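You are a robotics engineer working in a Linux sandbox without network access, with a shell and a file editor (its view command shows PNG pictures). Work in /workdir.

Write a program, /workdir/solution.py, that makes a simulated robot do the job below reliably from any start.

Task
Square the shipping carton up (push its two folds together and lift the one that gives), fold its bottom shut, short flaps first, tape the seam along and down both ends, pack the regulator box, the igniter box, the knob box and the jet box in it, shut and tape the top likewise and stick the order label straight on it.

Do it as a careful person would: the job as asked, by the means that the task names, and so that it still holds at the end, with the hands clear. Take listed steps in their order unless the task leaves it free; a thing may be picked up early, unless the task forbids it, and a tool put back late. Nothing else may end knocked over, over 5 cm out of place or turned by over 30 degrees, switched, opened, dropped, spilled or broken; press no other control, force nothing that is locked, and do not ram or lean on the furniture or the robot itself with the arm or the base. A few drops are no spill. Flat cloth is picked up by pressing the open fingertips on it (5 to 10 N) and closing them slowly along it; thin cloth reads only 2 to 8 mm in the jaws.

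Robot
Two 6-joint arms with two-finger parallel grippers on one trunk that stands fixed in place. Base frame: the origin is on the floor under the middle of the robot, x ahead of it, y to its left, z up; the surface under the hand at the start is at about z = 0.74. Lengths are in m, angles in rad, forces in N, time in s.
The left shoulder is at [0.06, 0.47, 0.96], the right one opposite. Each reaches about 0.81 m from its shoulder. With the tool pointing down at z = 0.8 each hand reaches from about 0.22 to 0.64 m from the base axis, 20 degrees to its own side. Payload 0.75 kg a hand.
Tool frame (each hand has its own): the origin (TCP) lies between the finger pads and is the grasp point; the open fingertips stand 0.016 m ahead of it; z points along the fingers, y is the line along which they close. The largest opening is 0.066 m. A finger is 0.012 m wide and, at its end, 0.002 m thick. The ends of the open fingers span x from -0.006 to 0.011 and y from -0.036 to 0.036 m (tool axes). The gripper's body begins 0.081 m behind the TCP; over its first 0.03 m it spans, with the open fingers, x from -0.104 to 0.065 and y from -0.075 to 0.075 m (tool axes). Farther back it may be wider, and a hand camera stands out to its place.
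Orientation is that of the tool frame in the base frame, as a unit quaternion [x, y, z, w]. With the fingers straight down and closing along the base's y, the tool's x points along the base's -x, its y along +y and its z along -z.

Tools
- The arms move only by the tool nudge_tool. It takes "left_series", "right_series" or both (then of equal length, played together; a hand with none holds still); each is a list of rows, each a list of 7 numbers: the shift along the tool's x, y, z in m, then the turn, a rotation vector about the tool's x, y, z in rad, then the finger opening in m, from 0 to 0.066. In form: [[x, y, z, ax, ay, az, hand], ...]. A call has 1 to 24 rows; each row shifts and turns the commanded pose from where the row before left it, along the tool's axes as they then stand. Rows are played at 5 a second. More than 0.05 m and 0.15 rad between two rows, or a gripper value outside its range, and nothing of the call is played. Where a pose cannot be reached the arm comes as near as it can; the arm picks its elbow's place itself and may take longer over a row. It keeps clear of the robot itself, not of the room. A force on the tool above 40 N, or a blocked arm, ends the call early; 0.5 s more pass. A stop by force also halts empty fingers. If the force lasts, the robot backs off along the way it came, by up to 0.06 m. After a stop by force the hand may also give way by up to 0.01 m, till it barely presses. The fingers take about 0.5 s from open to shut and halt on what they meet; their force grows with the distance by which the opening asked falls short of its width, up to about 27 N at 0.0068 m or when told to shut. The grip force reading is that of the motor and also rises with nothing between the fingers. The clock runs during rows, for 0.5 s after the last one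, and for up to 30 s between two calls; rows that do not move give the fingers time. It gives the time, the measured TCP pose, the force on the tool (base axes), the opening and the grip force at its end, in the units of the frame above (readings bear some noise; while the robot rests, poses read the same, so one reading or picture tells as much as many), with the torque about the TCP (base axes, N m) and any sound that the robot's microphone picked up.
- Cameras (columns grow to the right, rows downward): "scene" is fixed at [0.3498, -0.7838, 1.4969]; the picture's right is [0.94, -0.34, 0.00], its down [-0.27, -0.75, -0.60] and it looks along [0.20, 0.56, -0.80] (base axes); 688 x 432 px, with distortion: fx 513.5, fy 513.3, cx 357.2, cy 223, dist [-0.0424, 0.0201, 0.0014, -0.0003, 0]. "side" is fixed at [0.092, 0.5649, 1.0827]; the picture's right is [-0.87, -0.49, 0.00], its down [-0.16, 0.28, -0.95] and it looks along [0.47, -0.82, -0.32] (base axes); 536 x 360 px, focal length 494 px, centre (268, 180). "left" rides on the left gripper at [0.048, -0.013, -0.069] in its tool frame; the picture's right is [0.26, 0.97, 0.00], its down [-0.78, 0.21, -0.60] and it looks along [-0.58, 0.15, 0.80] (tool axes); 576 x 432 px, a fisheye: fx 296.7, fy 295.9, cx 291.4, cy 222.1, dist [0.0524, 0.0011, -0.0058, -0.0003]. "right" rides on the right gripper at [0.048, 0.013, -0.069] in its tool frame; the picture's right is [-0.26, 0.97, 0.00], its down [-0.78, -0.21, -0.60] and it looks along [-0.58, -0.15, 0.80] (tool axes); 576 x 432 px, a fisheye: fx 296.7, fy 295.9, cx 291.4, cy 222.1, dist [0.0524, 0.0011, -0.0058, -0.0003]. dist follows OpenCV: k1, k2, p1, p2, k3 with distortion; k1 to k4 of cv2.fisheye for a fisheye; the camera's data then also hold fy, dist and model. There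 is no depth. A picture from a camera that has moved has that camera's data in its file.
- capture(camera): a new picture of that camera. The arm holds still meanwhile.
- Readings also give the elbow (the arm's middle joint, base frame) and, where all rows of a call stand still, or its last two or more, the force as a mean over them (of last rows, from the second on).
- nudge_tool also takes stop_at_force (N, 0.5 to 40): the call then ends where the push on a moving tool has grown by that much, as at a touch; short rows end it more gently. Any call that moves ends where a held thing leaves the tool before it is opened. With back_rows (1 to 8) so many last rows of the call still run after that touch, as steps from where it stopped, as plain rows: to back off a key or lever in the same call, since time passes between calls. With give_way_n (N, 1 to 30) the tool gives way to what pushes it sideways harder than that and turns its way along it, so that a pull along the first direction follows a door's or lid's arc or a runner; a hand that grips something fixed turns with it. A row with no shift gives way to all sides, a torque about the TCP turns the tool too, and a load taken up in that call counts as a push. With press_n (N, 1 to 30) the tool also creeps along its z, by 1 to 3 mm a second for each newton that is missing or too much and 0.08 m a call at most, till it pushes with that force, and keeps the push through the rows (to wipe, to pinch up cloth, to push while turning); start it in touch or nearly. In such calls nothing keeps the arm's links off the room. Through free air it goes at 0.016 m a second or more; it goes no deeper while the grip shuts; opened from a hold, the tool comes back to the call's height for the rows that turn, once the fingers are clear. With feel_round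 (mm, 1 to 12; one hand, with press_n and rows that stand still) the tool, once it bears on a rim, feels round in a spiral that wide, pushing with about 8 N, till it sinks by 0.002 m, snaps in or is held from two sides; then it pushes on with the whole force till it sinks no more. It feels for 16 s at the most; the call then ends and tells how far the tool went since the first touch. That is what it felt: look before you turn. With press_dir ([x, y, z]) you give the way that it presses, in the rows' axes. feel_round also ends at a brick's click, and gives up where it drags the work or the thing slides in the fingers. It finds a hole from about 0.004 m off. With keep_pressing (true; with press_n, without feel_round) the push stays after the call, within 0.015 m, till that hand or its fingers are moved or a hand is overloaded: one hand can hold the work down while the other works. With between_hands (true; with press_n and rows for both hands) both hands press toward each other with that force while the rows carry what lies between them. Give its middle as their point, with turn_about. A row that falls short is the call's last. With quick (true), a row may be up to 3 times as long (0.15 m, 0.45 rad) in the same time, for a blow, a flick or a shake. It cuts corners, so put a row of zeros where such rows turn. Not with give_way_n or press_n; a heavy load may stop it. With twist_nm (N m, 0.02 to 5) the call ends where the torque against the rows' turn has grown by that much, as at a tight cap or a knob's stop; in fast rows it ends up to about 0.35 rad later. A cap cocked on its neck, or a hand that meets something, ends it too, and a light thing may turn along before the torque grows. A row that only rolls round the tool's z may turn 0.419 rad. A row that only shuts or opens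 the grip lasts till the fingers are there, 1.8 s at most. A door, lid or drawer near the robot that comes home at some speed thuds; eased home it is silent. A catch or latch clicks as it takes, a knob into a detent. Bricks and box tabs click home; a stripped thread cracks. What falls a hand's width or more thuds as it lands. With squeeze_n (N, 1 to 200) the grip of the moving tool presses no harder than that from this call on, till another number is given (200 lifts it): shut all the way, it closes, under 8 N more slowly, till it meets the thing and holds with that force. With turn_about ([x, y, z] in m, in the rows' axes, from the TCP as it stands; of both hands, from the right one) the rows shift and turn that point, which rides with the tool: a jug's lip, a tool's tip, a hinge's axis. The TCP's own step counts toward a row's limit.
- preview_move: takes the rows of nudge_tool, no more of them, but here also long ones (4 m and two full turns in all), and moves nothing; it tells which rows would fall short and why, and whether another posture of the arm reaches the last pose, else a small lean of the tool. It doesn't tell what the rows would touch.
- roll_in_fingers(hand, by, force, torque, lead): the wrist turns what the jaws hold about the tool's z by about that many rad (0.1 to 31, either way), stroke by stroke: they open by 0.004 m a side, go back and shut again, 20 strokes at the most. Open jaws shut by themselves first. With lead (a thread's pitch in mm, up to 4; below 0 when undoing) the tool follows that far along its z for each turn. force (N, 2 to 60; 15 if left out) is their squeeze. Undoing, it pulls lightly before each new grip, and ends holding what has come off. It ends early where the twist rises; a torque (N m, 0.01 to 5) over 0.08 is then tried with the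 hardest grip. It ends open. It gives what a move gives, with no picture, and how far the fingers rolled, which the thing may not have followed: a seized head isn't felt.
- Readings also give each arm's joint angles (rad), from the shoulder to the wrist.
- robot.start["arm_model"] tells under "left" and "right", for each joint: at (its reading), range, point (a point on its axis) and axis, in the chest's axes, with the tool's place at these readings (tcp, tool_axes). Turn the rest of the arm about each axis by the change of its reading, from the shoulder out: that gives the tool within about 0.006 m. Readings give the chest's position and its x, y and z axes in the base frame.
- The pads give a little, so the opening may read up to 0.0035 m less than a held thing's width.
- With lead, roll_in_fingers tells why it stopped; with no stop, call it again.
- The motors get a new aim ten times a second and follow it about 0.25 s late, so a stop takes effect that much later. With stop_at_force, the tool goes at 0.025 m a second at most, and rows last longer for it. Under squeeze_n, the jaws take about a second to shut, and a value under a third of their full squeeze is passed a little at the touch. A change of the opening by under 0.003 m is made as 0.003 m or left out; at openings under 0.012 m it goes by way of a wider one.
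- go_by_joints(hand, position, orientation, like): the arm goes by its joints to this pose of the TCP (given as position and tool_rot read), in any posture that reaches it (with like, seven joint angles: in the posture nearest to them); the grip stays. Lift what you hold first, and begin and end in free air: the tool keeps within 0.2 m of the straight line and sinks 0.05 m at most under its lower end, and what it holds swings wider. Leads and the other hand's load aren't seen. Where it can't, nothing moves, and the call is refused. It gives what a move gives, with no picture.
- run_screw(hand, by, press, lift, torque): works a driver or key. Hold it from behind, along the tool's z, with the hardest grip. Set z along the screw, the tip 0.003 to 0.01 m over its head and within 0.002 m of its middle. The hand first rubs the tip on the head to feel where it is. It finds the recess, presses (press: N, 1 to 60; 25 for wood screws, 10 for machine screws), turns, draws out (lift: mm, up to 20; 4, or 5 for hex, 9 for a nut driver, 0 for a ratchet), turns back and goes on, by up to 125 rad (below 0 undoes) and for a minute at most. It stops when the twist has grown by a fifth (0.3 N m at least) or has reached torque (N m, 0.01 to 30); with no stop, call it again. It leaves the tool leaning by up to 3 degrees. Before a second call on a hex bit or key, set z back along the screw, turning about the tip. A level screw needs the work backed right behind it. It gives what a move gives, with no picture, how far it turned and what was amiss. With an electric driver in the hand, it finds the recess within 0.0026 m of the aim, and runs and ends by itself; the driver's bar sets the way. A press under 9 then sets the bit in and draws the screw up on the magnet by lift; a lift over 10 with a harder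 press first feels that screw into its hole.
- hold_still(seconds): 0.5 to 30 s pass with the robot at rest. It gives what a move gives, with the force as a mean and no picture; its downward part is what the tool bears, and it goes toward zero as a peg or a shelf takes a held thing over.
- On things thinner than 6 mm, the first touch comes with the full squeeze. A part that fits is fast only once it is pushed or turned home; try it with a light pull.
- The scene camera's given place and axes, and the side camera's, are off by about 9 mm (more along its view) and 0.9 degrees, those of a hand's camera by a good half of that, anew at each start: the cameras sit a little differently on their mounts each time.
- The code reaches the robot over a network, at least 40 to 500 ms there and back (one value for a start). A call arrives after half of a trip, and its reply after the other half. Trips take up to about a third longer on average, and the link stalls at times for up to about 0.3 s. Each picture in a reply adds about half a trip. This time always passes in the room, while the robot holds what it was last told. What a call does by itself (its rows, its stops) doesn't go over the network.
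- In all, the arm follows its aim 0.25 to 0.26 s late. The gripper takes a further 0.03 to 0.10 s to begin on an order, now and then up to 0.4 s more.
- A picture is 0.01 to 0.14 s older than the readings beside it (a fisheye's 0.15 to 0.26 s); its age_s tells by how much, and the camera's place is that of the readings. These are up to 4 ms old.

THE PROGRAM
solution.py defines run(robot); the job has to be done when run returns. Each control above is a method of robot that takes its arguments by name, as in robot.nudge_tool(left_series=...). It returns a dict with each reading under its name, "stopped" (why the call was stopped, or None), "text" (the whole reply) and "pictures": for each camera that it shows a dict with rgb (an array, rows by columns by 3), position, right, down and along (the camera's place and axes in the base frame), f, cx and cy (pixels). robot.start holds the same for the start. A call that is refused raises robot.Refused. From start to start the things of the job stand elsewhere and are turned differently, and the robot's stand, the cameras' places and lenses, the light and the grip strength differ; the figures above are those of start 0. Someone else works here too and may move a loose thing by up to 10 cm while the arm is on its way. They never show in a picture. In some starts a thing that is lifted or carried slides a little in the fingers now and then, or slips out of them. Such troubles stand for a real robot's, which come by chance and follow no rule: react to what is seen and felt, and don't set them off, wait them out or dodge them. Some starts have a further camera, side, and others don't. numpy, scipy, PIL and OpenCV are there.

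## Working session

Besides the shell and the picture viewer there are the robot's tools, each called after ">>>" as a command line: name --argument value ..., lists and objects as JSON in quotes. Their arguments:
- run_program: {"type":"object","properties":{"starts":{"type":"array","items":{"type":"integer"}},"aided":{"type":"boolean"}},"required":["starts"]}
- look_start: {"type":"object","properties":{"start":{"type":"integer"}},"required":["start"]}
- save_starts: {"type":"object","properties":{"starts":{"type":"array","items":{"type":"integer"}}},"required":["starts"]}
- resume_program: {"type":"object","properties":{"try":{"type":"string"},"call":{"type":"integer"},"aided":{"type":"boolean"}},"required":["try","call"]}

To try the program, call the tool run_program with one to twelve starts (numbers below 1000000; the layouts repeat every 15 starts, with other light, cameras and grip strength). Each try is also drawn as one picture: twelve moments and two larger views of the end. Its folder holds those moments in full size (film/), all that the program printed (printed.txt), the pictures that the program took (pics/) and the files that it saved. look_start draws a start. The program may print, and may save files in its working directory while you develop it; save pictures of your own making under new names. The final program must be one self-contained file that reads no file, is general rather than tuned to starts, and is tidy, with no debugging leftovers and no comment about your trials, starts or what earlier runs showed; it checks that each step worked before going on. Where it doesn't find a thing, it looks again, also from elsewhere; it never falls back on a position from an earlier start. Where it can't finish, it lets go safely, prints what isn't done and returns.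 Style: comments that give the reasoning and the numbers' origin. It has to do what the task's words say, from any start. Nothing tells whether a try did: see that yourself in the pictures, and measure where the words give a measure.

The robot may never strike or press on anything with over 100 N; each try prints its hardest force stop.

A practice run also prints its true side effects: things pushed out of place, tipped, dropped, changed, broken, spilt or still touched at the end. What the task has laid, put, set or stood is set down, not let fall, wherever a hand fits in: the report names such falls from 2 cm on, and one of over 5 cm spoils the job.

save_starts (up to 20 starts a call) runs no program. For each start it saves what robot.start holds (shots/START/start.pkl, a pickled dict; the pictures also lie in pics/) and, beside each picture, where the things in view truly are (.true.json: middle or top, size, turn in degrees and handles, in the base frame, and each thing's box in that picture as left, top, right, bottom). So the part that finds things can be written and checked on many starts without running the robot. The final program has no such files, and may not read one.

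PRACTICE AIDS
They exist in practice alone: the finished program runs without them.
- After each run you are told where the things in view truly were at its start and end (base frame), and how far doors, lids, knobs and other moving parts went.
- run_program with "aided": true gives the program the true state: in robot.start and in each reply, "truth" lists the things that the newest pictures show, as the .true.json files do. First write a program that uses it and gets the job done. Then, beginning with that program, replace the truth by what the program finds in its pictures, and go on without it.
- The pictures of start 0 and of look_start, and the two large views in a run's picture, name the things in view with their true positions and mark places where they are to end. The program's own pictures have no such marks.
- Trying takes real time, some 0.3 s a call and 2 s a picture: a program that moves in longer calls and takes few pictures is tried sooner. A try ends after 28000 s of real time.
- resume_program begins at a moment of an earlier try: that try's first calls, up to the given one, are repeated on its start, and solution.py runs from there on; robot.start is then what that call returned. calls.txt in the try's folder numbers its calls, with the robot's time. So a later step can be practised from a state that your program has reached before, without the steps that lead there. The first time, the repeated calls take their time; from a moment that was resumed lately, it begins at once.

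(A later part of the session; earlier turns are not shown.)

```bash
cd /workdir && cat src/f_erect.py src/g_flaps.py
```

```text
# ------------------------------------------------------ erecting the carton
# The joints give by about 1 mm for each newton, so a hand presses by aiming beyond what it touches.

PIVOT = np.array([0.405, -0.12, 0])   # where the carton is turned: clear of the feeder and the robot
COURSE = 142                          # the seam's heading at which both arms reach all round


def stop_pose(place, lean, tilt, gap):
    """The left hand as a stop behind the left fold. Its lower fingertip stands on the table,
    the upper one keeps the fold from riding up. 'lean' brings the wrist toward the robot."""
    u = heading(place[2])
    R = frame((left_of(u) * sin(lean) - Z * cos(lean)) * cos(tilt) + u * sin(tilt), -u)
    return tipped(level(place, TABLE - 0.003) - u * (HALF_LONG + 0.004) - left_of(u) * 0.02, R, gap + 0.002, -u)


def lifter_pose(place, angle, squeeze):
    """The right fingertips against the right fold, which swings up about the end of the lower wall.
    Past the top they move down that wall, or they would slide over the fold."""
    u, drop = heading(place[2]), np.interp(angle, (70, 108), (0, 0.045))
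    fold = level(place, TABLE - 0.004) + u * HALF_LONG + (u * cos(angle) + Z * sin(angle)) * 2 * HALF_SHORT
    return tipped(fold - u * squeeze - left_of(u) * 0.02 - Z * drop, frame(-Z * cos(5) - u * sin(5), -u))


def opened(place):
    """The tube after squaring at a place. The stop has shoved its lower wall out by 3 cm."""
    return lying_tube(place + heading(place[2]) * 0.03, 90)


def raising_spot(rig):
    """Where the tube is stood up. Its far corner sweeps 0.14 m to the left of that and has to miss the feeder."""
    return np.array([PIVOT[0], min(PIVOT[1], rig.things["label"].solid()[..., 1].min() - 0.18), 0])


def raising_ways(rig, tube):
    """Ways to take the lying tube by its upper near flap and swing it onto its far end, as options for choose()."""
    u, angle = tube.axes[:, 0], tube.pose[3]
    v, w, origin = left_of(u), u * cos(angle) + Z * sin(angle), tube.centre + Z * 0.002
    # The tube is 0.168 high and, with its flaps, 0.272 long; the jaws take the flap 18 mm deep.
    middle, grip, spot = origin + w * 0.084, origin + w * 0.168 - v * 0.118, raising_spot(rig)
    corners = np.array([origin + v * 0.136, origin - v * 0.136, origin + v * 0.136 + w * 0.168]) - middle
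    for pitch, yaw in product((22, 32), (25, 35, 15, 45, 55)):
        R, poses = frame(v * cos(yaw) - u * sin(yaw), Z, u), []
        for tip in range(0, 91, 10):
            M = turn(-u, tip)   # Half way round, its lowest edge is 3 cm off the table.
            centre = level(middle + (spot - middle) * tip / 90, TABLE - (corners @ M[2]).min() + 0.03 * sin(2 * tip))
            poses.append((centre + M @ (grip - middle) + Z * 0.002 * cos(2 * tip), turn(-u, max(pitch, tip)) @ R))
        poses = [offset(poses[0], Z * 0.08, 0.05), offset(poses[0], back=0.05)] + poses
        # With its wrist much nearer to the shoulder, the arm would meet itself.
        if np.linalg.norm(offset(poses[1], back=HAND)[0] - SHOULDER["right"]) > 0.15:
            yield pitch / 50 + abs(yaw - 25) / 100, poses, poses


def squaring_lean(rig, place):
    """The left hand's lean for squaring the carton at a place, or None if the hands cannot work there."""
    others = np.concatenate([rig.fixed[1:], rig.things["label"].solid(), rig.things["tape gun"].solid()])
    rim = np.pad(flat_carton(place).rim()[..., ::4, :].reshape(-1, 3), ((0, 0), (0, 1)))
    lift = [lifter_pose(place, 2, -0.015)] + [lifter_pose(place, a, 0) for a in (30, 60, 90, 108)]

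    def raisable(miss):   # How far the tube is shoved along while it opens is known to 16 mm only.
        tube = opened(place + heading(place[2]) * miss)
        return any(rig.right.postures(through(way, 0.03, 0.15)) for _, way, _ in raising_ways(rig, tube))

    for lean in (0, -12, 12):
        stop = [stop_pose(place, lean, 30, OPEN), stop_pose(place, lean, 52, 0)]
        balls = np.vstack([hand_balls(stop[0], OPEN), hand_balls(stop[1], 0), hand_balls(lift[0], 0), rim])
        if (place[0] > rig.front + 0.06 and clearance(balls, others) > 0.008
                and rig.left.reaches(through([offset(stop[0], Z * 0.06)] + stop, 0.05, 0.15))
                and rig.right.postures(lift) and all(map(raisable, (0, 0.016, -0.016)))):
            return lean
    return None


def squaring_place(rig):
    """Where the carton lies, if it can be squared there; else the nearest place that leaves room for a miss."""
    now = rig.things["carton"].pose
    if squaring_lean(rig, now) is not None:
        return now
    courses = now[2], -72, -78, -84, -90
    places = np.array(list(product(np.arange(0.37, 0.5, 0.015), np.arange(-0.25, 0, 0.015), courses)))
    error = np.diag([0.012, 0.012, 3])   # by which a slide may miss its goal
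    misses = np.vstack([np.zeros(3), error, -error])
    for place in sorted(places, key=lambda p: np.linalg.norm((p - now) * [1, 1, 0.003])):
        if all(squaring_lean(rig, place + miss) is not None for miss in misses):
            return place
    raise Trouble("there is no room to square the carton")


def sliding_ways(place, goal, spot):
    """Ways to press the open fingertips on a spot of the flat carton and take it to a goal."""
    M = turn(Z, goal[2] - place[2])
    point, target = (level(pose, TABLE) + turn(Z, pose[2]) @ spot for pose in (place, goal))
    target += (target - point) * 0.005 / max(np.linalg.norm(target - point), 0.005)   # Friction holds the hand back.
    for lean, course in product((0, 15, 30, 45), range(0, 360, 30)):
        start = tipped(point, frame(heading(course) * sin(lean) - Z * cos(lean), heading(course + 90)))
        end = tipped(target, M @ start[1])
        poses = [offset(start, Z * 0.05), start, end, offset(end, Z * 0.05)]
        yield lean / 30, poses, poses


def slide(rig, carton, goal):
    """Slide the flat carton toward a goal. Turning it takes both hands, so where the left one
    cannot yet reach, the right one only brings it nearer."""
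    place, (left, right) = carton.pose, rig.arms
    # The left hand presses on the near left flap and the right one on the right wall, 2 to 4 mm "into" the table.
    ways = {arm: [way for way in sliding_ways(place, goal, spot) if arm.reaches(through(way[1], 0.05))]
            for arm, spot in ((left, (-0.075, -0.085, -0.004)), (right, (0.2, 0, 0.002)))}
    if not all(ways.values()):
        nearer = level(goal) + (heading(goal[2]) - heading(place[2])) * HALF_SHORT + Y * 0.025
        goal = np.append(nearer[:2], place[2])
        ways = {right: sliding_ways(place, goal, (HALF_SHORT, 0, -0.002))}
    ways = {arm: rig.approach(arm, options, OPEN) for arm, options in ways.items()}
    for leg, step in ((1, 0.004), (2, 0.005), (3, 0.008)):
        rig.go({arm: way[leg] for arm, way in ways.items()}, step, touching=ways)
    carton.pose = goal.copy()


def square_up(rig):
    """Push the folds together and lift the right one, which gives, well past the square: card springs back."""
    left, right = rig.arms
    carton = rig.things["carton"]
    for _ in range(4):
        sight(rig, right, carton)
        lean = squaring_lean(rig, carton.pose)
        log("squaring at", carton.pose, lean)  #D
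        if lean is not None:
            break
        slide(rig, carton, squaring_place(rig))
    else:
        raise Trouble("the carton cannot be slid within reach")
    place, u = carton.pose, carton.axes[:, 0]
    starts = {left: offset(stop_pose(place, lean, 30, OPEN), -u * 0.016), right: lifter_pose(place, 2, -0.015)}
    for arm, gap in ((left, OPEN), (right, 0)):
        rig.approach(arm, [(0, [offset(starts[arm], Z * 0.06), starts[arm]], None)], gap)
    rig.go({arm: offset(pose, Z * 0.014) for arm, pose in starts.items()}, exact=True)
    rig.go(starts, 0.004, touching=rig.arms)
    rig.go({left: stop_pose(place, lean, 30, OPEN), right: lifter_pose(place, 2, 0)}, 0.004, touching=rig.arms)
    rig.go({right: lifter_pose(place, 2, 0.026)}, 0.004, touching=[right])
    # The arc starts from where the fold has really come to. The fingers lift it by friction,
    # with 22 N at first; once it has begun to give, a light push does.
    slack = u * ((right.pose[0] - lifter_pose(place, 2, 0)[0]) @ u)
    log("slack", slack @ u)  #D

    def swing(angles, squeeze):
        rig.follow({right: [offset(lifter_pose(place, a, squeeze(a)), slack) for a in angles]}, [right])
        rig.state(angles[-1])  #D

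    for push in (0.035, 0.05, 0.06):   # harder each time that it does not give
        swing(range(3, 25), lambda a: np.interp(a, (3, 5, 12, 24), (0.026, push, push, 0.012)))
        # If the carton has risen whole, still folded, it holds the hand 7 mm farther off the arc.
        log("lag", round((right.pose[0] - right.aim[0]) @ u * 1000, 1))  #D
        if (right.pose[0] - right.aim[0]) @ u < 0.016:
            break
        swing(range(24, 1, -2), lambda a: 0.016)
    else:
        raise Trouble("the fold does not give")
    for gap, tilt in zip(np.linspace(0.055, 0, 6), np.linspace(33, 52, 6)):   # The stop makes way for the rising wall.
        left.grip = gap
        rig.go({left: stop_pose(place, lean, tilt, gap)}, 0.003, touching=[left])
    swing(range(26, 109, 2), lambda a: 0.008)
    rig.call("hold_still", seconds=12)   # The folds set the more, the longer they are held.
    # The fingertips leave steeply, or they would drag the carton along.
    rig.shift({right: u * 0.07 + Z * 0.06}, step=0.004, touching=[right])
    rig.state("back")  #D
    rig.shift({right: u * 0.05 + Z * 0.05, left: Z * 0.1 - u * 0.08})
    rig.things["carton"] = opened(place)


def squared(rig):
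    """Whether the tube stays open far enough for a hand to take its upper flap."""
    place = rig.things["carton"].pose
    carton, _ = examine(rig, *[lying_tube(place, angle) for angle in (90, 74, 58, 42, 3)])
    if carton.pose[3] < 20:
        rig.things["carton"] = flat_carton(carton.pose[:3])
    return carton.pose[3] >= 20


def stand_up(rig):
    """Stand the tube on its far end. Its bottom flaps, which lay toward the robot, then point up."""
    arm, carton = rig.right, rig.things["carton"]
    poses = rig.approach(arm, raising_ways(rig, carton), 0.05)
    rig.go({arm: poses[1]}, exact=True)
    rig.go({arm: poses[2]}, 0.01, exact=True)
    rig.jaws({arm: 0.015})
    arm.grip, arm.held = 0, carton
    rig.follow({arm: through(poses[2:], 0.012, 0.05)}, [arm])
    rig.state()  #D
    rig.release(arm, 0.03)
    rig.go({arm: offset(arm.aim, back=0.07)})
    rig.things["carton"] = Carton(False, raising_spot(rig), carton.pose[2] + 180)


def stands(rig):
    """Whether the tube is seen standing, squared or askew, rather than lying."""
    carton = rig.things["carton"]
    if isinstance(carton, Carton):
        guesses = [carton, carton.altered(3, 75), carton.altered(3, 60), lying_tube(carton.pose[:3] - [0, 0, 180], 90)]
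    else:
        guesses = [carton, Carton(False, raising_spot(rig), carton.pose[2] + 180)]
    return isinstance(examine(rig, *guesses)[0], Carton)


def taping_spot(_rig):
    """The right shoulder bears the tape gun only up to 0.62 m out. From here both ends of the seam need 0.58."""
    return np.array([0.39, -0.085, 0])


def packing_spot(rig):
    """As far to the left as the feeder allows, for the sake of the left arm's reach."""
    for y in np.arange(-0.035, -0.1, -0.004):
        rim = Carton(False, (0.39, y), COURSE).rim().reshape(-1, 3)
        if clearance(np.pad(rim, ((0, 0), (0, 1))), rig.things["label"].solid()) > 0.012:
            break
    return np.array([0.39, y, 0])


def carry(rig, spot):
    """Take the carton by its near long flap and bring it to a spot. If it has to be turned, it is lifted for that."""
    arm, carton, goal, options = rig.right, rig.things["carton"], spot(rig), []
    stages = [(goal, COURSE, 0.002), (goal, COURSE, -0.002)]
    if abs(wrap(COURSE - carton.pose[2])) > 20:
        stages[:1] = (carton.pose, carton.pose[2], 0.015), (PIVOT, COURSE, 0.015), (goal, COURSE, 0.015)
    rise = Z * cos(carton.pose[6]) + carton.v * sin(carton.pose[6])
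    for lean, side in product((0, 15, 30, 45), (1, -1)):
        grip = (carton.at(0, -0.087, -0.002) + rise * 0.061,
                frame(carton.t * sin(lean) - rise * cos(lean), carton.v * side - rise * (rise @ carton.v) * side))
        poses = [offset(grip, Z * 0.02, 0.06), grip]
        for centre, course, up in stages:
            M = turn(Z, course - carton.pose[2])
            poses.append((level(centre, up) + M @ (grip[0] - level(carton.pose)), M @ grip[1]))
        options.append((lean / 100, poses, poses))
    poses = rig.approach(arm, options, 0.05)
    rig.go({arm: poses[1]}, 0.01, exact=True)
    rig.grasp(arm, carton, 0.001, 0.006)   # The pads give, so 3.5 mm of card read as less.
    rig.follow({arm: through(poses[1:-1], 0.01, 0.06)})
    rig.go({arm: poses[-1]}, 0.005, touching=[arm])
    rig.release(arm, 0.04)
    rig.go({arm: offset(arm.aim, Z * 0.02, 0.06)})
    carton.pose[:3] = *goal[:2], COURSE


def stands_at(rig, spot):
    """Whether the carton stands at a spot, to within what the arms' reach has to spare."""
    carton = rig.things["carton"]
    carton, _ = examine(rig, carton, carton.altered(3, carton.pose[3] - 10))
    return np.linalg.norm(level(carton.pose) - spot(rig)) < 0.018 and abs(wrap(carton.pose[2] - COURSE)) < 6


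def turn_over(rig):
    """Clamp two opposite upright edges in the open jaws and roll the carton over about that diagonal."""
    carton = rig.things["carton"]
    corner, inward = carton.t * 0.124 + carton.v * 0.089, -unit(carton.t + carton.v)   # half the outer measures
    # It is gripped 0.095 over the table; for the roll it is raised until its corners, 0.18 out, pass freely.
    start, middle, end = level(carton.pose, 0.835), np.array([0.41, -0.06, 0.965]), level(PIVOT, 0.832)
    swing = 138 - carton.pose[2]   # At this heading both wrists can roll a half turn.
    # Middle of the grip, swing, roll, the hands' pitch and how far they stand off; they press 11 mm beyond the edges.
    keys = [(start + Z * 0.1, 0, 0, 25, 0.06), (start, 0, 0, 25, 0.03), (start, 0, 0, 25, -0.011),
            (start + Z * 0.02, 0, 0, 25, -0.011), (middle, swing, 0, 0, -0.011), (middle, swing, 90, 0, -0.011),
            (middle, swing, 180, 0, -0.011), (end + Z * 0.04, swing, 180, -25, -0.011), (end, swing, 180, -25, -0.011),
            (end, swing, 180, -25, 0.03), (end + Z * 0.09, swing, 180, -25, 0.07)]
    counts = 5, 8, 5, 10, 15, 15, 12, 8, 4, 4

    def pose(arm, centre, swing, roll, pitch, off):
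        M, n = turn(Z, swing) @ turn(unit(corner), -roll), inward * arm.sign
        R = M @ frame(n * cos(pitch) - Z * sin(pitch), left_of(n), -Z)
        # A square edge sinks half the opening deep between the fingers.
        return tipped(centre + M @ (corner * arm.sign + n * (OPEN / 2 - off)), R)

    legs = {arm: [[pose(arm, *[x + (y - x) * s for x, y in zip(a, b)]) for s in np.linspace(0, 1, count + 1)]
                  for a, b, count in zip(keys, keys[1:], counts)] for arm in rig.arms}
    for arm in rig.arms:
        rig.approach(arm, [(0, sum(legs[arm], []), None)], OPEN)
    rig.go({arm: legs[arm][0][-1] for arm in rig.arms}, exact=True)
    for i in range(1, len(counts)):
        rig.follow({arm: legs[arm][i][1:] for arm in rig.arms}, rig.arms if i < 9 else ())
        rig.state(i)  #D
    rig.things["carton"] = Carton(True, end, bearing(turn(unit(corner), 180) @ carton.t) + swing)


def is_upright(rig):
    """Whether the carton fits better with its open end up than with its taped end up."""
    carton = rig.things["carton"]
    other = Carton(not carton.upright, carton.pose, carton.pose[2], 90, [90 * carton.upright] * 4)
    return examine(rig, carton, other)[0].upright


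# ------------------------------------------------------------ folding flaps
# A flap bent to an angle comes back to about 0.7 of it less 19 degrees. The empty carton slides
# at a touch, so opposite flaps are always folded together, the left hand taking those at +t and +v.

def short_flap_pose(carton, arm, angle, radius, roll, across=0.0):
    """The hand with its outer fingertip behind its short flap, 'radius' from the hinge."""
    out = carton.t * arm.sign
    point = carton.at(0.119 * arm.sign, across * arm.sign, -0.005) + (Z * cos(angle) - out * sin(angle)) * radius
    return arm.eased(tipped(point, frame(-out * sin(roll) - Z * cos(roll), out, carton.v), arm.grip, out))


def long_flap_axes(carton, arm, roll, lean):
    """The hands lean apart along the seam, and by 'roll' away from it."""
    out, side = carton.v * arm.sign, carton.t * arm.sign
    return frame(-out * sin(roll) - (Z * cos(lean) + side * sin(lean)) * cos(roll), out, -side)


def long_flap_pose(carton, arm, angle, radius, roll=10, lean=35, stagger=1):
    """The hand with its outer fingertip behind its long flap, 'radius' from the hinge.
    Staggered along the seam by 6 cm, the hands can pass each other."""
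    out, hinge = carton.v * arm.sign, carton.at(stagger * (0.03 * arm.sign - 0.018), 0.087 * arm.sign, -0.002)
    point = hinge + (Z * cos(angle) - out * sin(angle)) * radius
    return arm.eased(tipped(point, long_flap_axes(carton, arm, roll, lean), arm.grip, out))


def sweep(rig, arms, pose, first, last):
    """Lead hands through pose(arm, angle) from one angle to another."""
    angles = np.linspace(first, last, int(abs(last - first) / 4) + 2)
    rig.follow({arm: [pose(arm, angle) for angle in angles] for arm in arms}, arms)
    rig.state(last)  #D


def hover(rig, arms, pose, angles, gap):
    """Bring hands down to the first of their poses, in postures that reach them all."""
    for arm in arms:
        arm.grip = gap
        poses = [pose(arm, angle) for angle in angles]
        rig.approach(arm, [(0, [arm.eased(offset(poses[0], Z * 0.06))] + poses, None)], gap)
    rig.go({arm: pose(arm, angles[0]) for arm in arms}, exact=True)


def fold_short_flaps(rig):
    """Fold both short flaps in. Going down between the long flaps they square the tube;
    where it is askew, they are pushed nearer to its sharp corners, which helps."""
    carton = rig.things["carton"]
    last = {rig.left: 120, rig.right: 100 if carton.upright else 120}   # The goods lie under the right one.

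    def pose(arm, angle):
        angle = min(angle, last[arm])
        return short_flap_pose(carton, arm, angle, np.interp(angle, (90, 120), (0.066, 0.04)),
                               np.interp(angle, (80, 125), (30, 15)), (carton.pose[3] - 90) * 0.001)

    hover(rig, rig.arms, pose, range(-12, 121, 11), 0.04)
    sweep(rig, rig.arms, pose, -10, 50)
    sweep(rig, rig.arms, pose, 50, 120)
    sweep(rig, rig.arms, pose, 120, 45)
    rig.go({arm: arm.eased(offset(arm.aim, Z * 0.05)) for arm in rig.arms})
    carton.pose[[3, 5, 7]] = 90, 0.7 * last[rig.left] - 19, 0.7 * last[rig.right] - 19


def crease_short_flaps(rig, arms):
    """Pinch short flaps back against the inside of their walls. They then stay down by themselves."""
    carton = rig.things["carton"]

    def pose(arm, depth):
        out = carton.t * arm.sign
        point = carton.at(0.132 * arm.sign, -0.015, -0.005 - depth)
        return arm.eased(tipped(point, frame(-out * sin(5) - Z * cos(5), out, carton.v), arm.grip, out))

    hover(rig, arms, pose, (-0.045, 0.035), 0.064)
    # One finger goes down outside the wall; the other pushes the flap down and draws it back, to about 160 degrees.
    for gap, depth in [(gap, 0.035) for gap in (0.064, 0.045, 0.03, 0.02, 0.014, 0.064)] + [(0.064, -0.09)]:
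        for arm in arms:
            arm.grip = gap
        rig.go({arm: pose(arm, depth) for arm in arms}, 0.002 if gap < 0.064 else 0.006, arms)
        rig.state(gap)  #D
    carton.pose[[6 - arm.sign for arm in arms]] = 87


def shut_short_flaps(rig):
    fold_short_flaps(rig)
    crease_short_flaps(rig, [rig.left] if rig.things["carton"].upright else rig.arms)


def short_flaps_in(rig):
    """Seen from its end of the carton, a short flap that has stayed up fills the gap between the long ones."""
    carton = rig.things["carton"]
    folded = carton.altered([5, 7], (87, 51 if carton.upright else 87))
    carton, _ = examine(rig, folded)
    for arm in rig.arms:
        index = 6 - arm.sign
        shot = rig.view(arm, carton.at(0.27 * arm.sign, -0.02, 0.09), carton.at(0.1 * arm.sign, 0, 0.02))
        down, up = (shot.silhouette(shot.pixels(carton.altered(index, a).rim())) for a in (folded.pose[index], 5))
        share = shot.colour("card")[up > down].sum() / ((up > down).sum() + 100)
        log("   flap", index, round(share, 2), (up > down).sum())  #D
        carton.pose[index] = 5 if share > 0.5 else folded.pose[index]
    return carton.pose[[5, 7]].min() > 30


def splay_long_flaps(rig):
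    """Bend the long flaps outward, to make room for the hand that packs. Pushes in one line do not turn the carton."""
    carton = rig.things["carton"]

    def pose(arm, angle):
        return long_flap_pose(carton, arm, angle, 0.062, 0, 25, 0)

    hover(rig, rig.arms, pose, range(14, -60, -12), 0)
    sweep(rig, rig.arms, pose, 14, -58)
    sweep(rig, rig.arms, pose, -58, -5)
    rig.shift({arm: Z * 0.08 for arm in rig.arms})
    carton.pose[[4, 6]] = -22   # to which they come back from 58 degrees


def long_flaps_out(rig):
    carton = rig.things["carton"]
    return examine(rig, carton.altered([4, 6], -22), carton.altered([4, 6], 0))[0].pose[[4, 6]].max() < -10


def fold_long_flaps(rig):
    """Fold the long flaps over the short ones, and leave the left hand holding both down."""
    carton, (left, right) = rig.things["carton"], rig.arms
    # The fingertips come down just outside the flaps' edges, and to 24 mm below them.
    folds = {arm: min(carton.pose[5 - arm.sign], 0) for arm in rig.arms}
    starts = {arm: np.array([FLAP * cos(fold) - 0.022, FLAP * sin(fold) - 0.013]) for arm, fold in folds.items()}
    first = min(map(bearing, starts.values()))

    def pose(arm, angle):
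        start = bearing(starts[arm])
        radius = np.interp(angle, (start, 0, 40, 90), (np.linalg.norm(starts[arm]), 0.066, 0.066, 0.053))
        return long_flap_pose(carton, arm, max(angle, start), radius)

    def holding_down(arm, up):
        return arm.eased(tipped(carton.at(-0.072, -0.045, up), long_flap_axes(carton, arm, 0, 45)))

    def holding_shut(arm, up):
        return tipped(carton.at(0.012, 0.004, up), long_flap_axes(carton, arm, 0, 35))

    if carton.pose[[4, 6]].min() > 80:   # A faulty strip of tape holds them already.
        hover(rig, [left], holding_shut, (0.02, -0.016), OPEN)
        return rig.go({left: holding_shut(left, -0.016)}, 0.008, [left])
    if carton.upright:
        # The right short flap cannot be creased over the goods. So the right hand holds it down on them until
        # the first long flap lies on it. Either hand's push keeps the carton from sliding under the other's.
        hover(rig, [right], holding_down, (0.06, -0.04), 0)
        rig.go({right: holding_down(right, -0.04)}, 0.006, [right])
        rig.state()  #D
        for arm in rig.arms:
            hover(rig, [arm], pose, np.linspace(first, 98, 12), 0)
            sweep(rig, [arm], pose, first + 4, 98)
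            if arm is left:
                rig.go({right: offset(right.aim, Z * 0.06, 0.06)}, 0.01)
                carton.pose[[4, 7]] = 90
    else:
        hover(rig, rig.arms, pose, np.linspace(first, 98, 12), 0.04)
        sweep(rig, rig.arms, pose, first + 4, 40)
        sweep(rig, rig.arms, pose, 40, 98)
    for left.grip, roll in ((0.02, 10), (0.04, 10), (OPEN, 10), (OPEN, 0))[2 * (not carton.upright):]:
        rig.go({left: long_flap_pose(carton, left, 98, 0.053, roll)}, 0.004, [left])
    rig.go({right: offset(right.aim, Z * 0.03, 0.08)})
    rig.go({left: holding_shut(left, -0.016)}, 0.008, [left])
    rig.state()  #D
    carton.pose[4:] = 90
```

```bash
cd /workdir && RUN=111_start48 dev/lg . 170 > /tmp/l48.txt; awk '/STEP 6/,/STEP 7/' /tmp/l48.txt | sed -n '120,330p' | grep -v "^travel\|^shot\|^jaws" | grep -v "^[0-9]* [lr] " | head -70
```

```text
 ~ 684 bbf 53>90
 >> (0.02, -0.003, 8, -0.004, 2.5) [0.283, -0.103, 0.876] -36.0 90 bbf=90 fbf=52 lbf=90 rbf=91 rw=88
 gun roller [-125 -5 7] believed [-13 -6 3] lean 24 tilt -5.6 yaw -1.9 twist [-4 -2 10] F [10 -1 -1]
 heard: snap
 ~ 693 fbf 52>46
 >> (0.112, -0.003, 18, -0.004, 2.5) [0.283, -0.103, 0.876] -36.0 90 bbf=90 fbf=46 lbf=90 rbf=91 rw=88
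 gun roller [-1 -3 12] believed [107 -2 5] lean 29 tilt -6.6 yaw -0.2 twist [-4 -4 9] F [-1 -7 -2]
 >> (0.15, -0.008, 58) [0.283, -0.103, 0.876] -36.0 90 bbf=90 fbf=46 lbf=90 rbf=91 rw=88
 gun roller [58 10 11] believed [148 4 9] lean 64 tilt -0.0 yaw 2.8 twist [0 -2 2] F [1 -11 2]
 >> (np.float64(0.112), -0.006, 58) [0.283, -0.103, 0.876] -36.0 90 bbf=90 fbf=46 lbf=91 lw=88 rbf=91 rw=88
 gun roller [22 7 10] believed [111 3 6] lean 64 tilt -0.1 yaw 3.0 twist [1 -2 3] F [-2 11 1]
 >> (np.float64(0.106), -0.006, 58) [0.283, -0.103, 0.876] -36.0 90 bbf=90 fbf=46 lbf=91 lw=88 rbf=91 rw=88
 gun roller [15 9 11] believed [106 4 7] lean 64 tilt -0.0 yaw 2.6 twist [1 -2 3] F [-2 11 1]
 >> (np.float64(0.09999999999999999), -0.006, 58) [0.283, -0.103, 0.876] -36.0 90 bbf=90 fbf=46 lbf=91 lw=88 rbf=91 rw=88
 gun roller [9 7 11] believed [100 5 7] lean 64 tilt -0.0 yaw 3.1 twist [0 -2 3] F [-1 10 1]
 >> (np.float64(0.09399999999999999), -0.006, 58) [0.283, -0.103, 0.876] -36.0 90 bbf=90 fbf=46 lbf=91 lw=88 rbf=91 rw=88
 gun roller [4 8 10] believed [94 4 7] lean 63 tilt -0.0 yaw 2.6 twist [0 -2 3] F [-2 10 2]
 >> (np.float64(0.08799999999999998), -0.006, 58) [0.283, -0.103, 0.876] -36.0 90 bbf=90 fbf=46 lbf=91 lw=88 rbf=91 rw=88
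 gun roller [-2 8 10] believed [88 4 7] lean 63 tilt -0.0 yaw 2.6 twist [0 -2 3] F [-2 11 2]
 >> (np.float64(0.08199999999999998), -0.006, 58) [0.283, -0.103, 0.876] -36.0 90 bbf=90 fbf=46 lbf=91 lw=88 rbf=91 rw=88
 gun roller [-5 8 10] believed [86 4 7] lean 63 tilt -0.0 yaw 2.1 twist [0 -2 3] F [-3 11 1]
 >> (np.float64(0.08199999999999998), -0.016, 58) [0.283, -0.103, 0.876] -36.0 90 bbf=90 fbf=46 lbf=91 lw=88 rbf=91 rw=88
 gun roller [-8 6 10] believed [84 6 3] lean 65 tilt -0.1 yaw 3.0 twist [1 -3 4] F [-3 3 6]
 >> (np.float64(0.08199999999999998), -0.033, 58) [0.283, -0.103, 0.876] -36.0 90 bbf=90 fbf=46 lbf=91 lw=88 rbf=91 rw=88
 gun roller [-18 -1 8] believed [78 6 -9] lean 70 tilt -2.9 yaw 4.1 twist [-1 -5 7] F [-1 2 7]
 ~ 722 fbf 46>37
 >> (0.165, -0.046, 8) [0.283, -0.104, 0.876] -36.0 90 bbf=91 fbf=38 lbf=93 rbf=100 rw=88
 gun roller [13 -22 8] believed [149 17 -3] lean 30 tilt -12.3 yaw -3.4 twist [-8 -16 16] F [2 5 17]
stopped in row 9 (right hand): the arm was blocked; the commanded pose is now the measured one [array([1.35, 0.17, 1.52, -0.79, 0.71, 0.69])]
 ~ 734 carton [-4 -15 0] 2; bbf 90>54; rbf 98>91
 ~ 760 red tape gun [-1 -3 -5] 1
MISHAP stopped in row 9 (right hand): the arm was blocked; the commanded pose is now the measured one
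 locate carton [0.66 141] [0.317 -0.047 145.679 90.809 88.416 89.994 91.686 89.953] moved [-77.86 35.151 4.199]
 locate carton [0.89 217] [0.318 -0.048 145.78 91.106 54.236 90 42.07 90.036] moved [-77.533 34.462 4.3]
 scores [67 190]
 flaps [91 55 90 42 90]
 >> truth [0.277, -0.121, 0.876] -34.0 90 bbf=54 fbf=41 lbf=90 lw=90 rbf=91 rw=90
taped [0 0 1] False
AGAIN shut and tape the bottom
 >> 40 [0.277, -0.121, 0.876] -34.0 90 bbf=54 fbf=46 lbf=90 lw=90 rbf=91 rw=90
 ~ 815 carton [4 3 0] 2; bbf 54>84; fbf 46>90
 >> 98 [0.281, -0.118, 0.876] -32.0 90 bbf=84 btf=3 fbf=90 lbf=91 lw=89 rbf=91 rw=89
 ~ 820 carton [6 -57 0] 6; bbf 84>59; fbf 90>53; btf 4>-3
 >> [0.288, -0.173, 0.876] -26.0 90 bbf=59 btf=-3 fbf=53 lbf=90 lw=88 rbf=91 rw=88
 locate carton [0.64 77] [0.321 -0.095 153.543 87.97 89.916 89.99 89.911 90] moved [3.474 -47.78 7.811]
MISHAP the carton has slid from under the hand
NO CHAIN [('right', array([0.26 , 0.363, 1.082, 0.833, 2.044, -0.175]), array([0.397, -0.249, 1.127]), array([0.419, -0.27 , 1.163]))]
 locate carton [0.58 126] [0.321 -0.095 153.543 87.97 90 90 90 90] moved [0 0 0]
 locate carton [0.7 188] [0.322 -0.094 152.747 88.999 54.275 90 52.808 90.03] moved [0.99 0.935 -0.796]
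 scores [0 109]
 flaps [89 56 90 53 90]
 >> truth [0.288, -0.172, 0.876] -27.0 90 bbf=54 fbf=53 lbf=90 lw=88 rbf=91 rw=88
taped [0 0 1] False
AGAIN shut and tape the bottom
 >> 40 [0.288, -0.172, 0.876] -27.0 90 bbf=54 btf=-2 fbf=53 lbf=90 lw=88 rbf=91 rw=88
 ~ 879 carton [7 1 0] 3; bbf 54>90; fbf 53>90
 >> 98 [0.295, -0.171, 0.876] -24.0 90 bbf=90 btf=2 fbf=90 lbf=90 lw=88 rbf=91 rw=88
 >> [0.294, -0.171, 0.876] -24.0 90 bbf=90 fbf=88 lbf=90 lw=88 rbf=91 rw=88
 locate carton [0.79 96] [0.324 -0.094 155.159 88.478 90.793 89.969 90.255 90] moved [1.601 0.9 2.253]
 ~ 891 carton [-2 -4 0] 0
 gun search [86 25 0 0] [0.485 -0.559 10.643] None
 locate tape gun [0.64 98] [0.486 -0.559 11.107] moved [0.605 -0.53 0.464]
SAVED gun 111_start48 call 412
 roller 7 -1 seam -3 tilt 1.8 0.83 48 0.21
 >> [0.292, -0.175, 0.876] -24.0 90 bbf=90 fbf=89 lbf=90 lw=88 rbf=91 rw=88
 gun roller [-106 11 45] believed [-107 8 43] lean -14 tilt 2.2 yaw 1.4 twist [0 1 0] F [10 3 -2]
 roller -1 0 seam -3 tilt 0.4 0.83 48 0.22
 >> [0.292, -0.175, 0.876] -24.0 90 bbf=90 fbf=89 lbf=90 lw=88 rbf=91 rw=88
 gun roller [-111 4 46] believed [-111 2 44] lean -13 tilt 0.9 yaw 0.8 twist [0 1 1] F [-1 1 -2]
 >> (-0.15, 0.03, -22) [0.292, -0.175, 0.876] -24.0 90 bbf=90 fbf=89 lbf=90 lw=88 rbf=91 rw=88
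```

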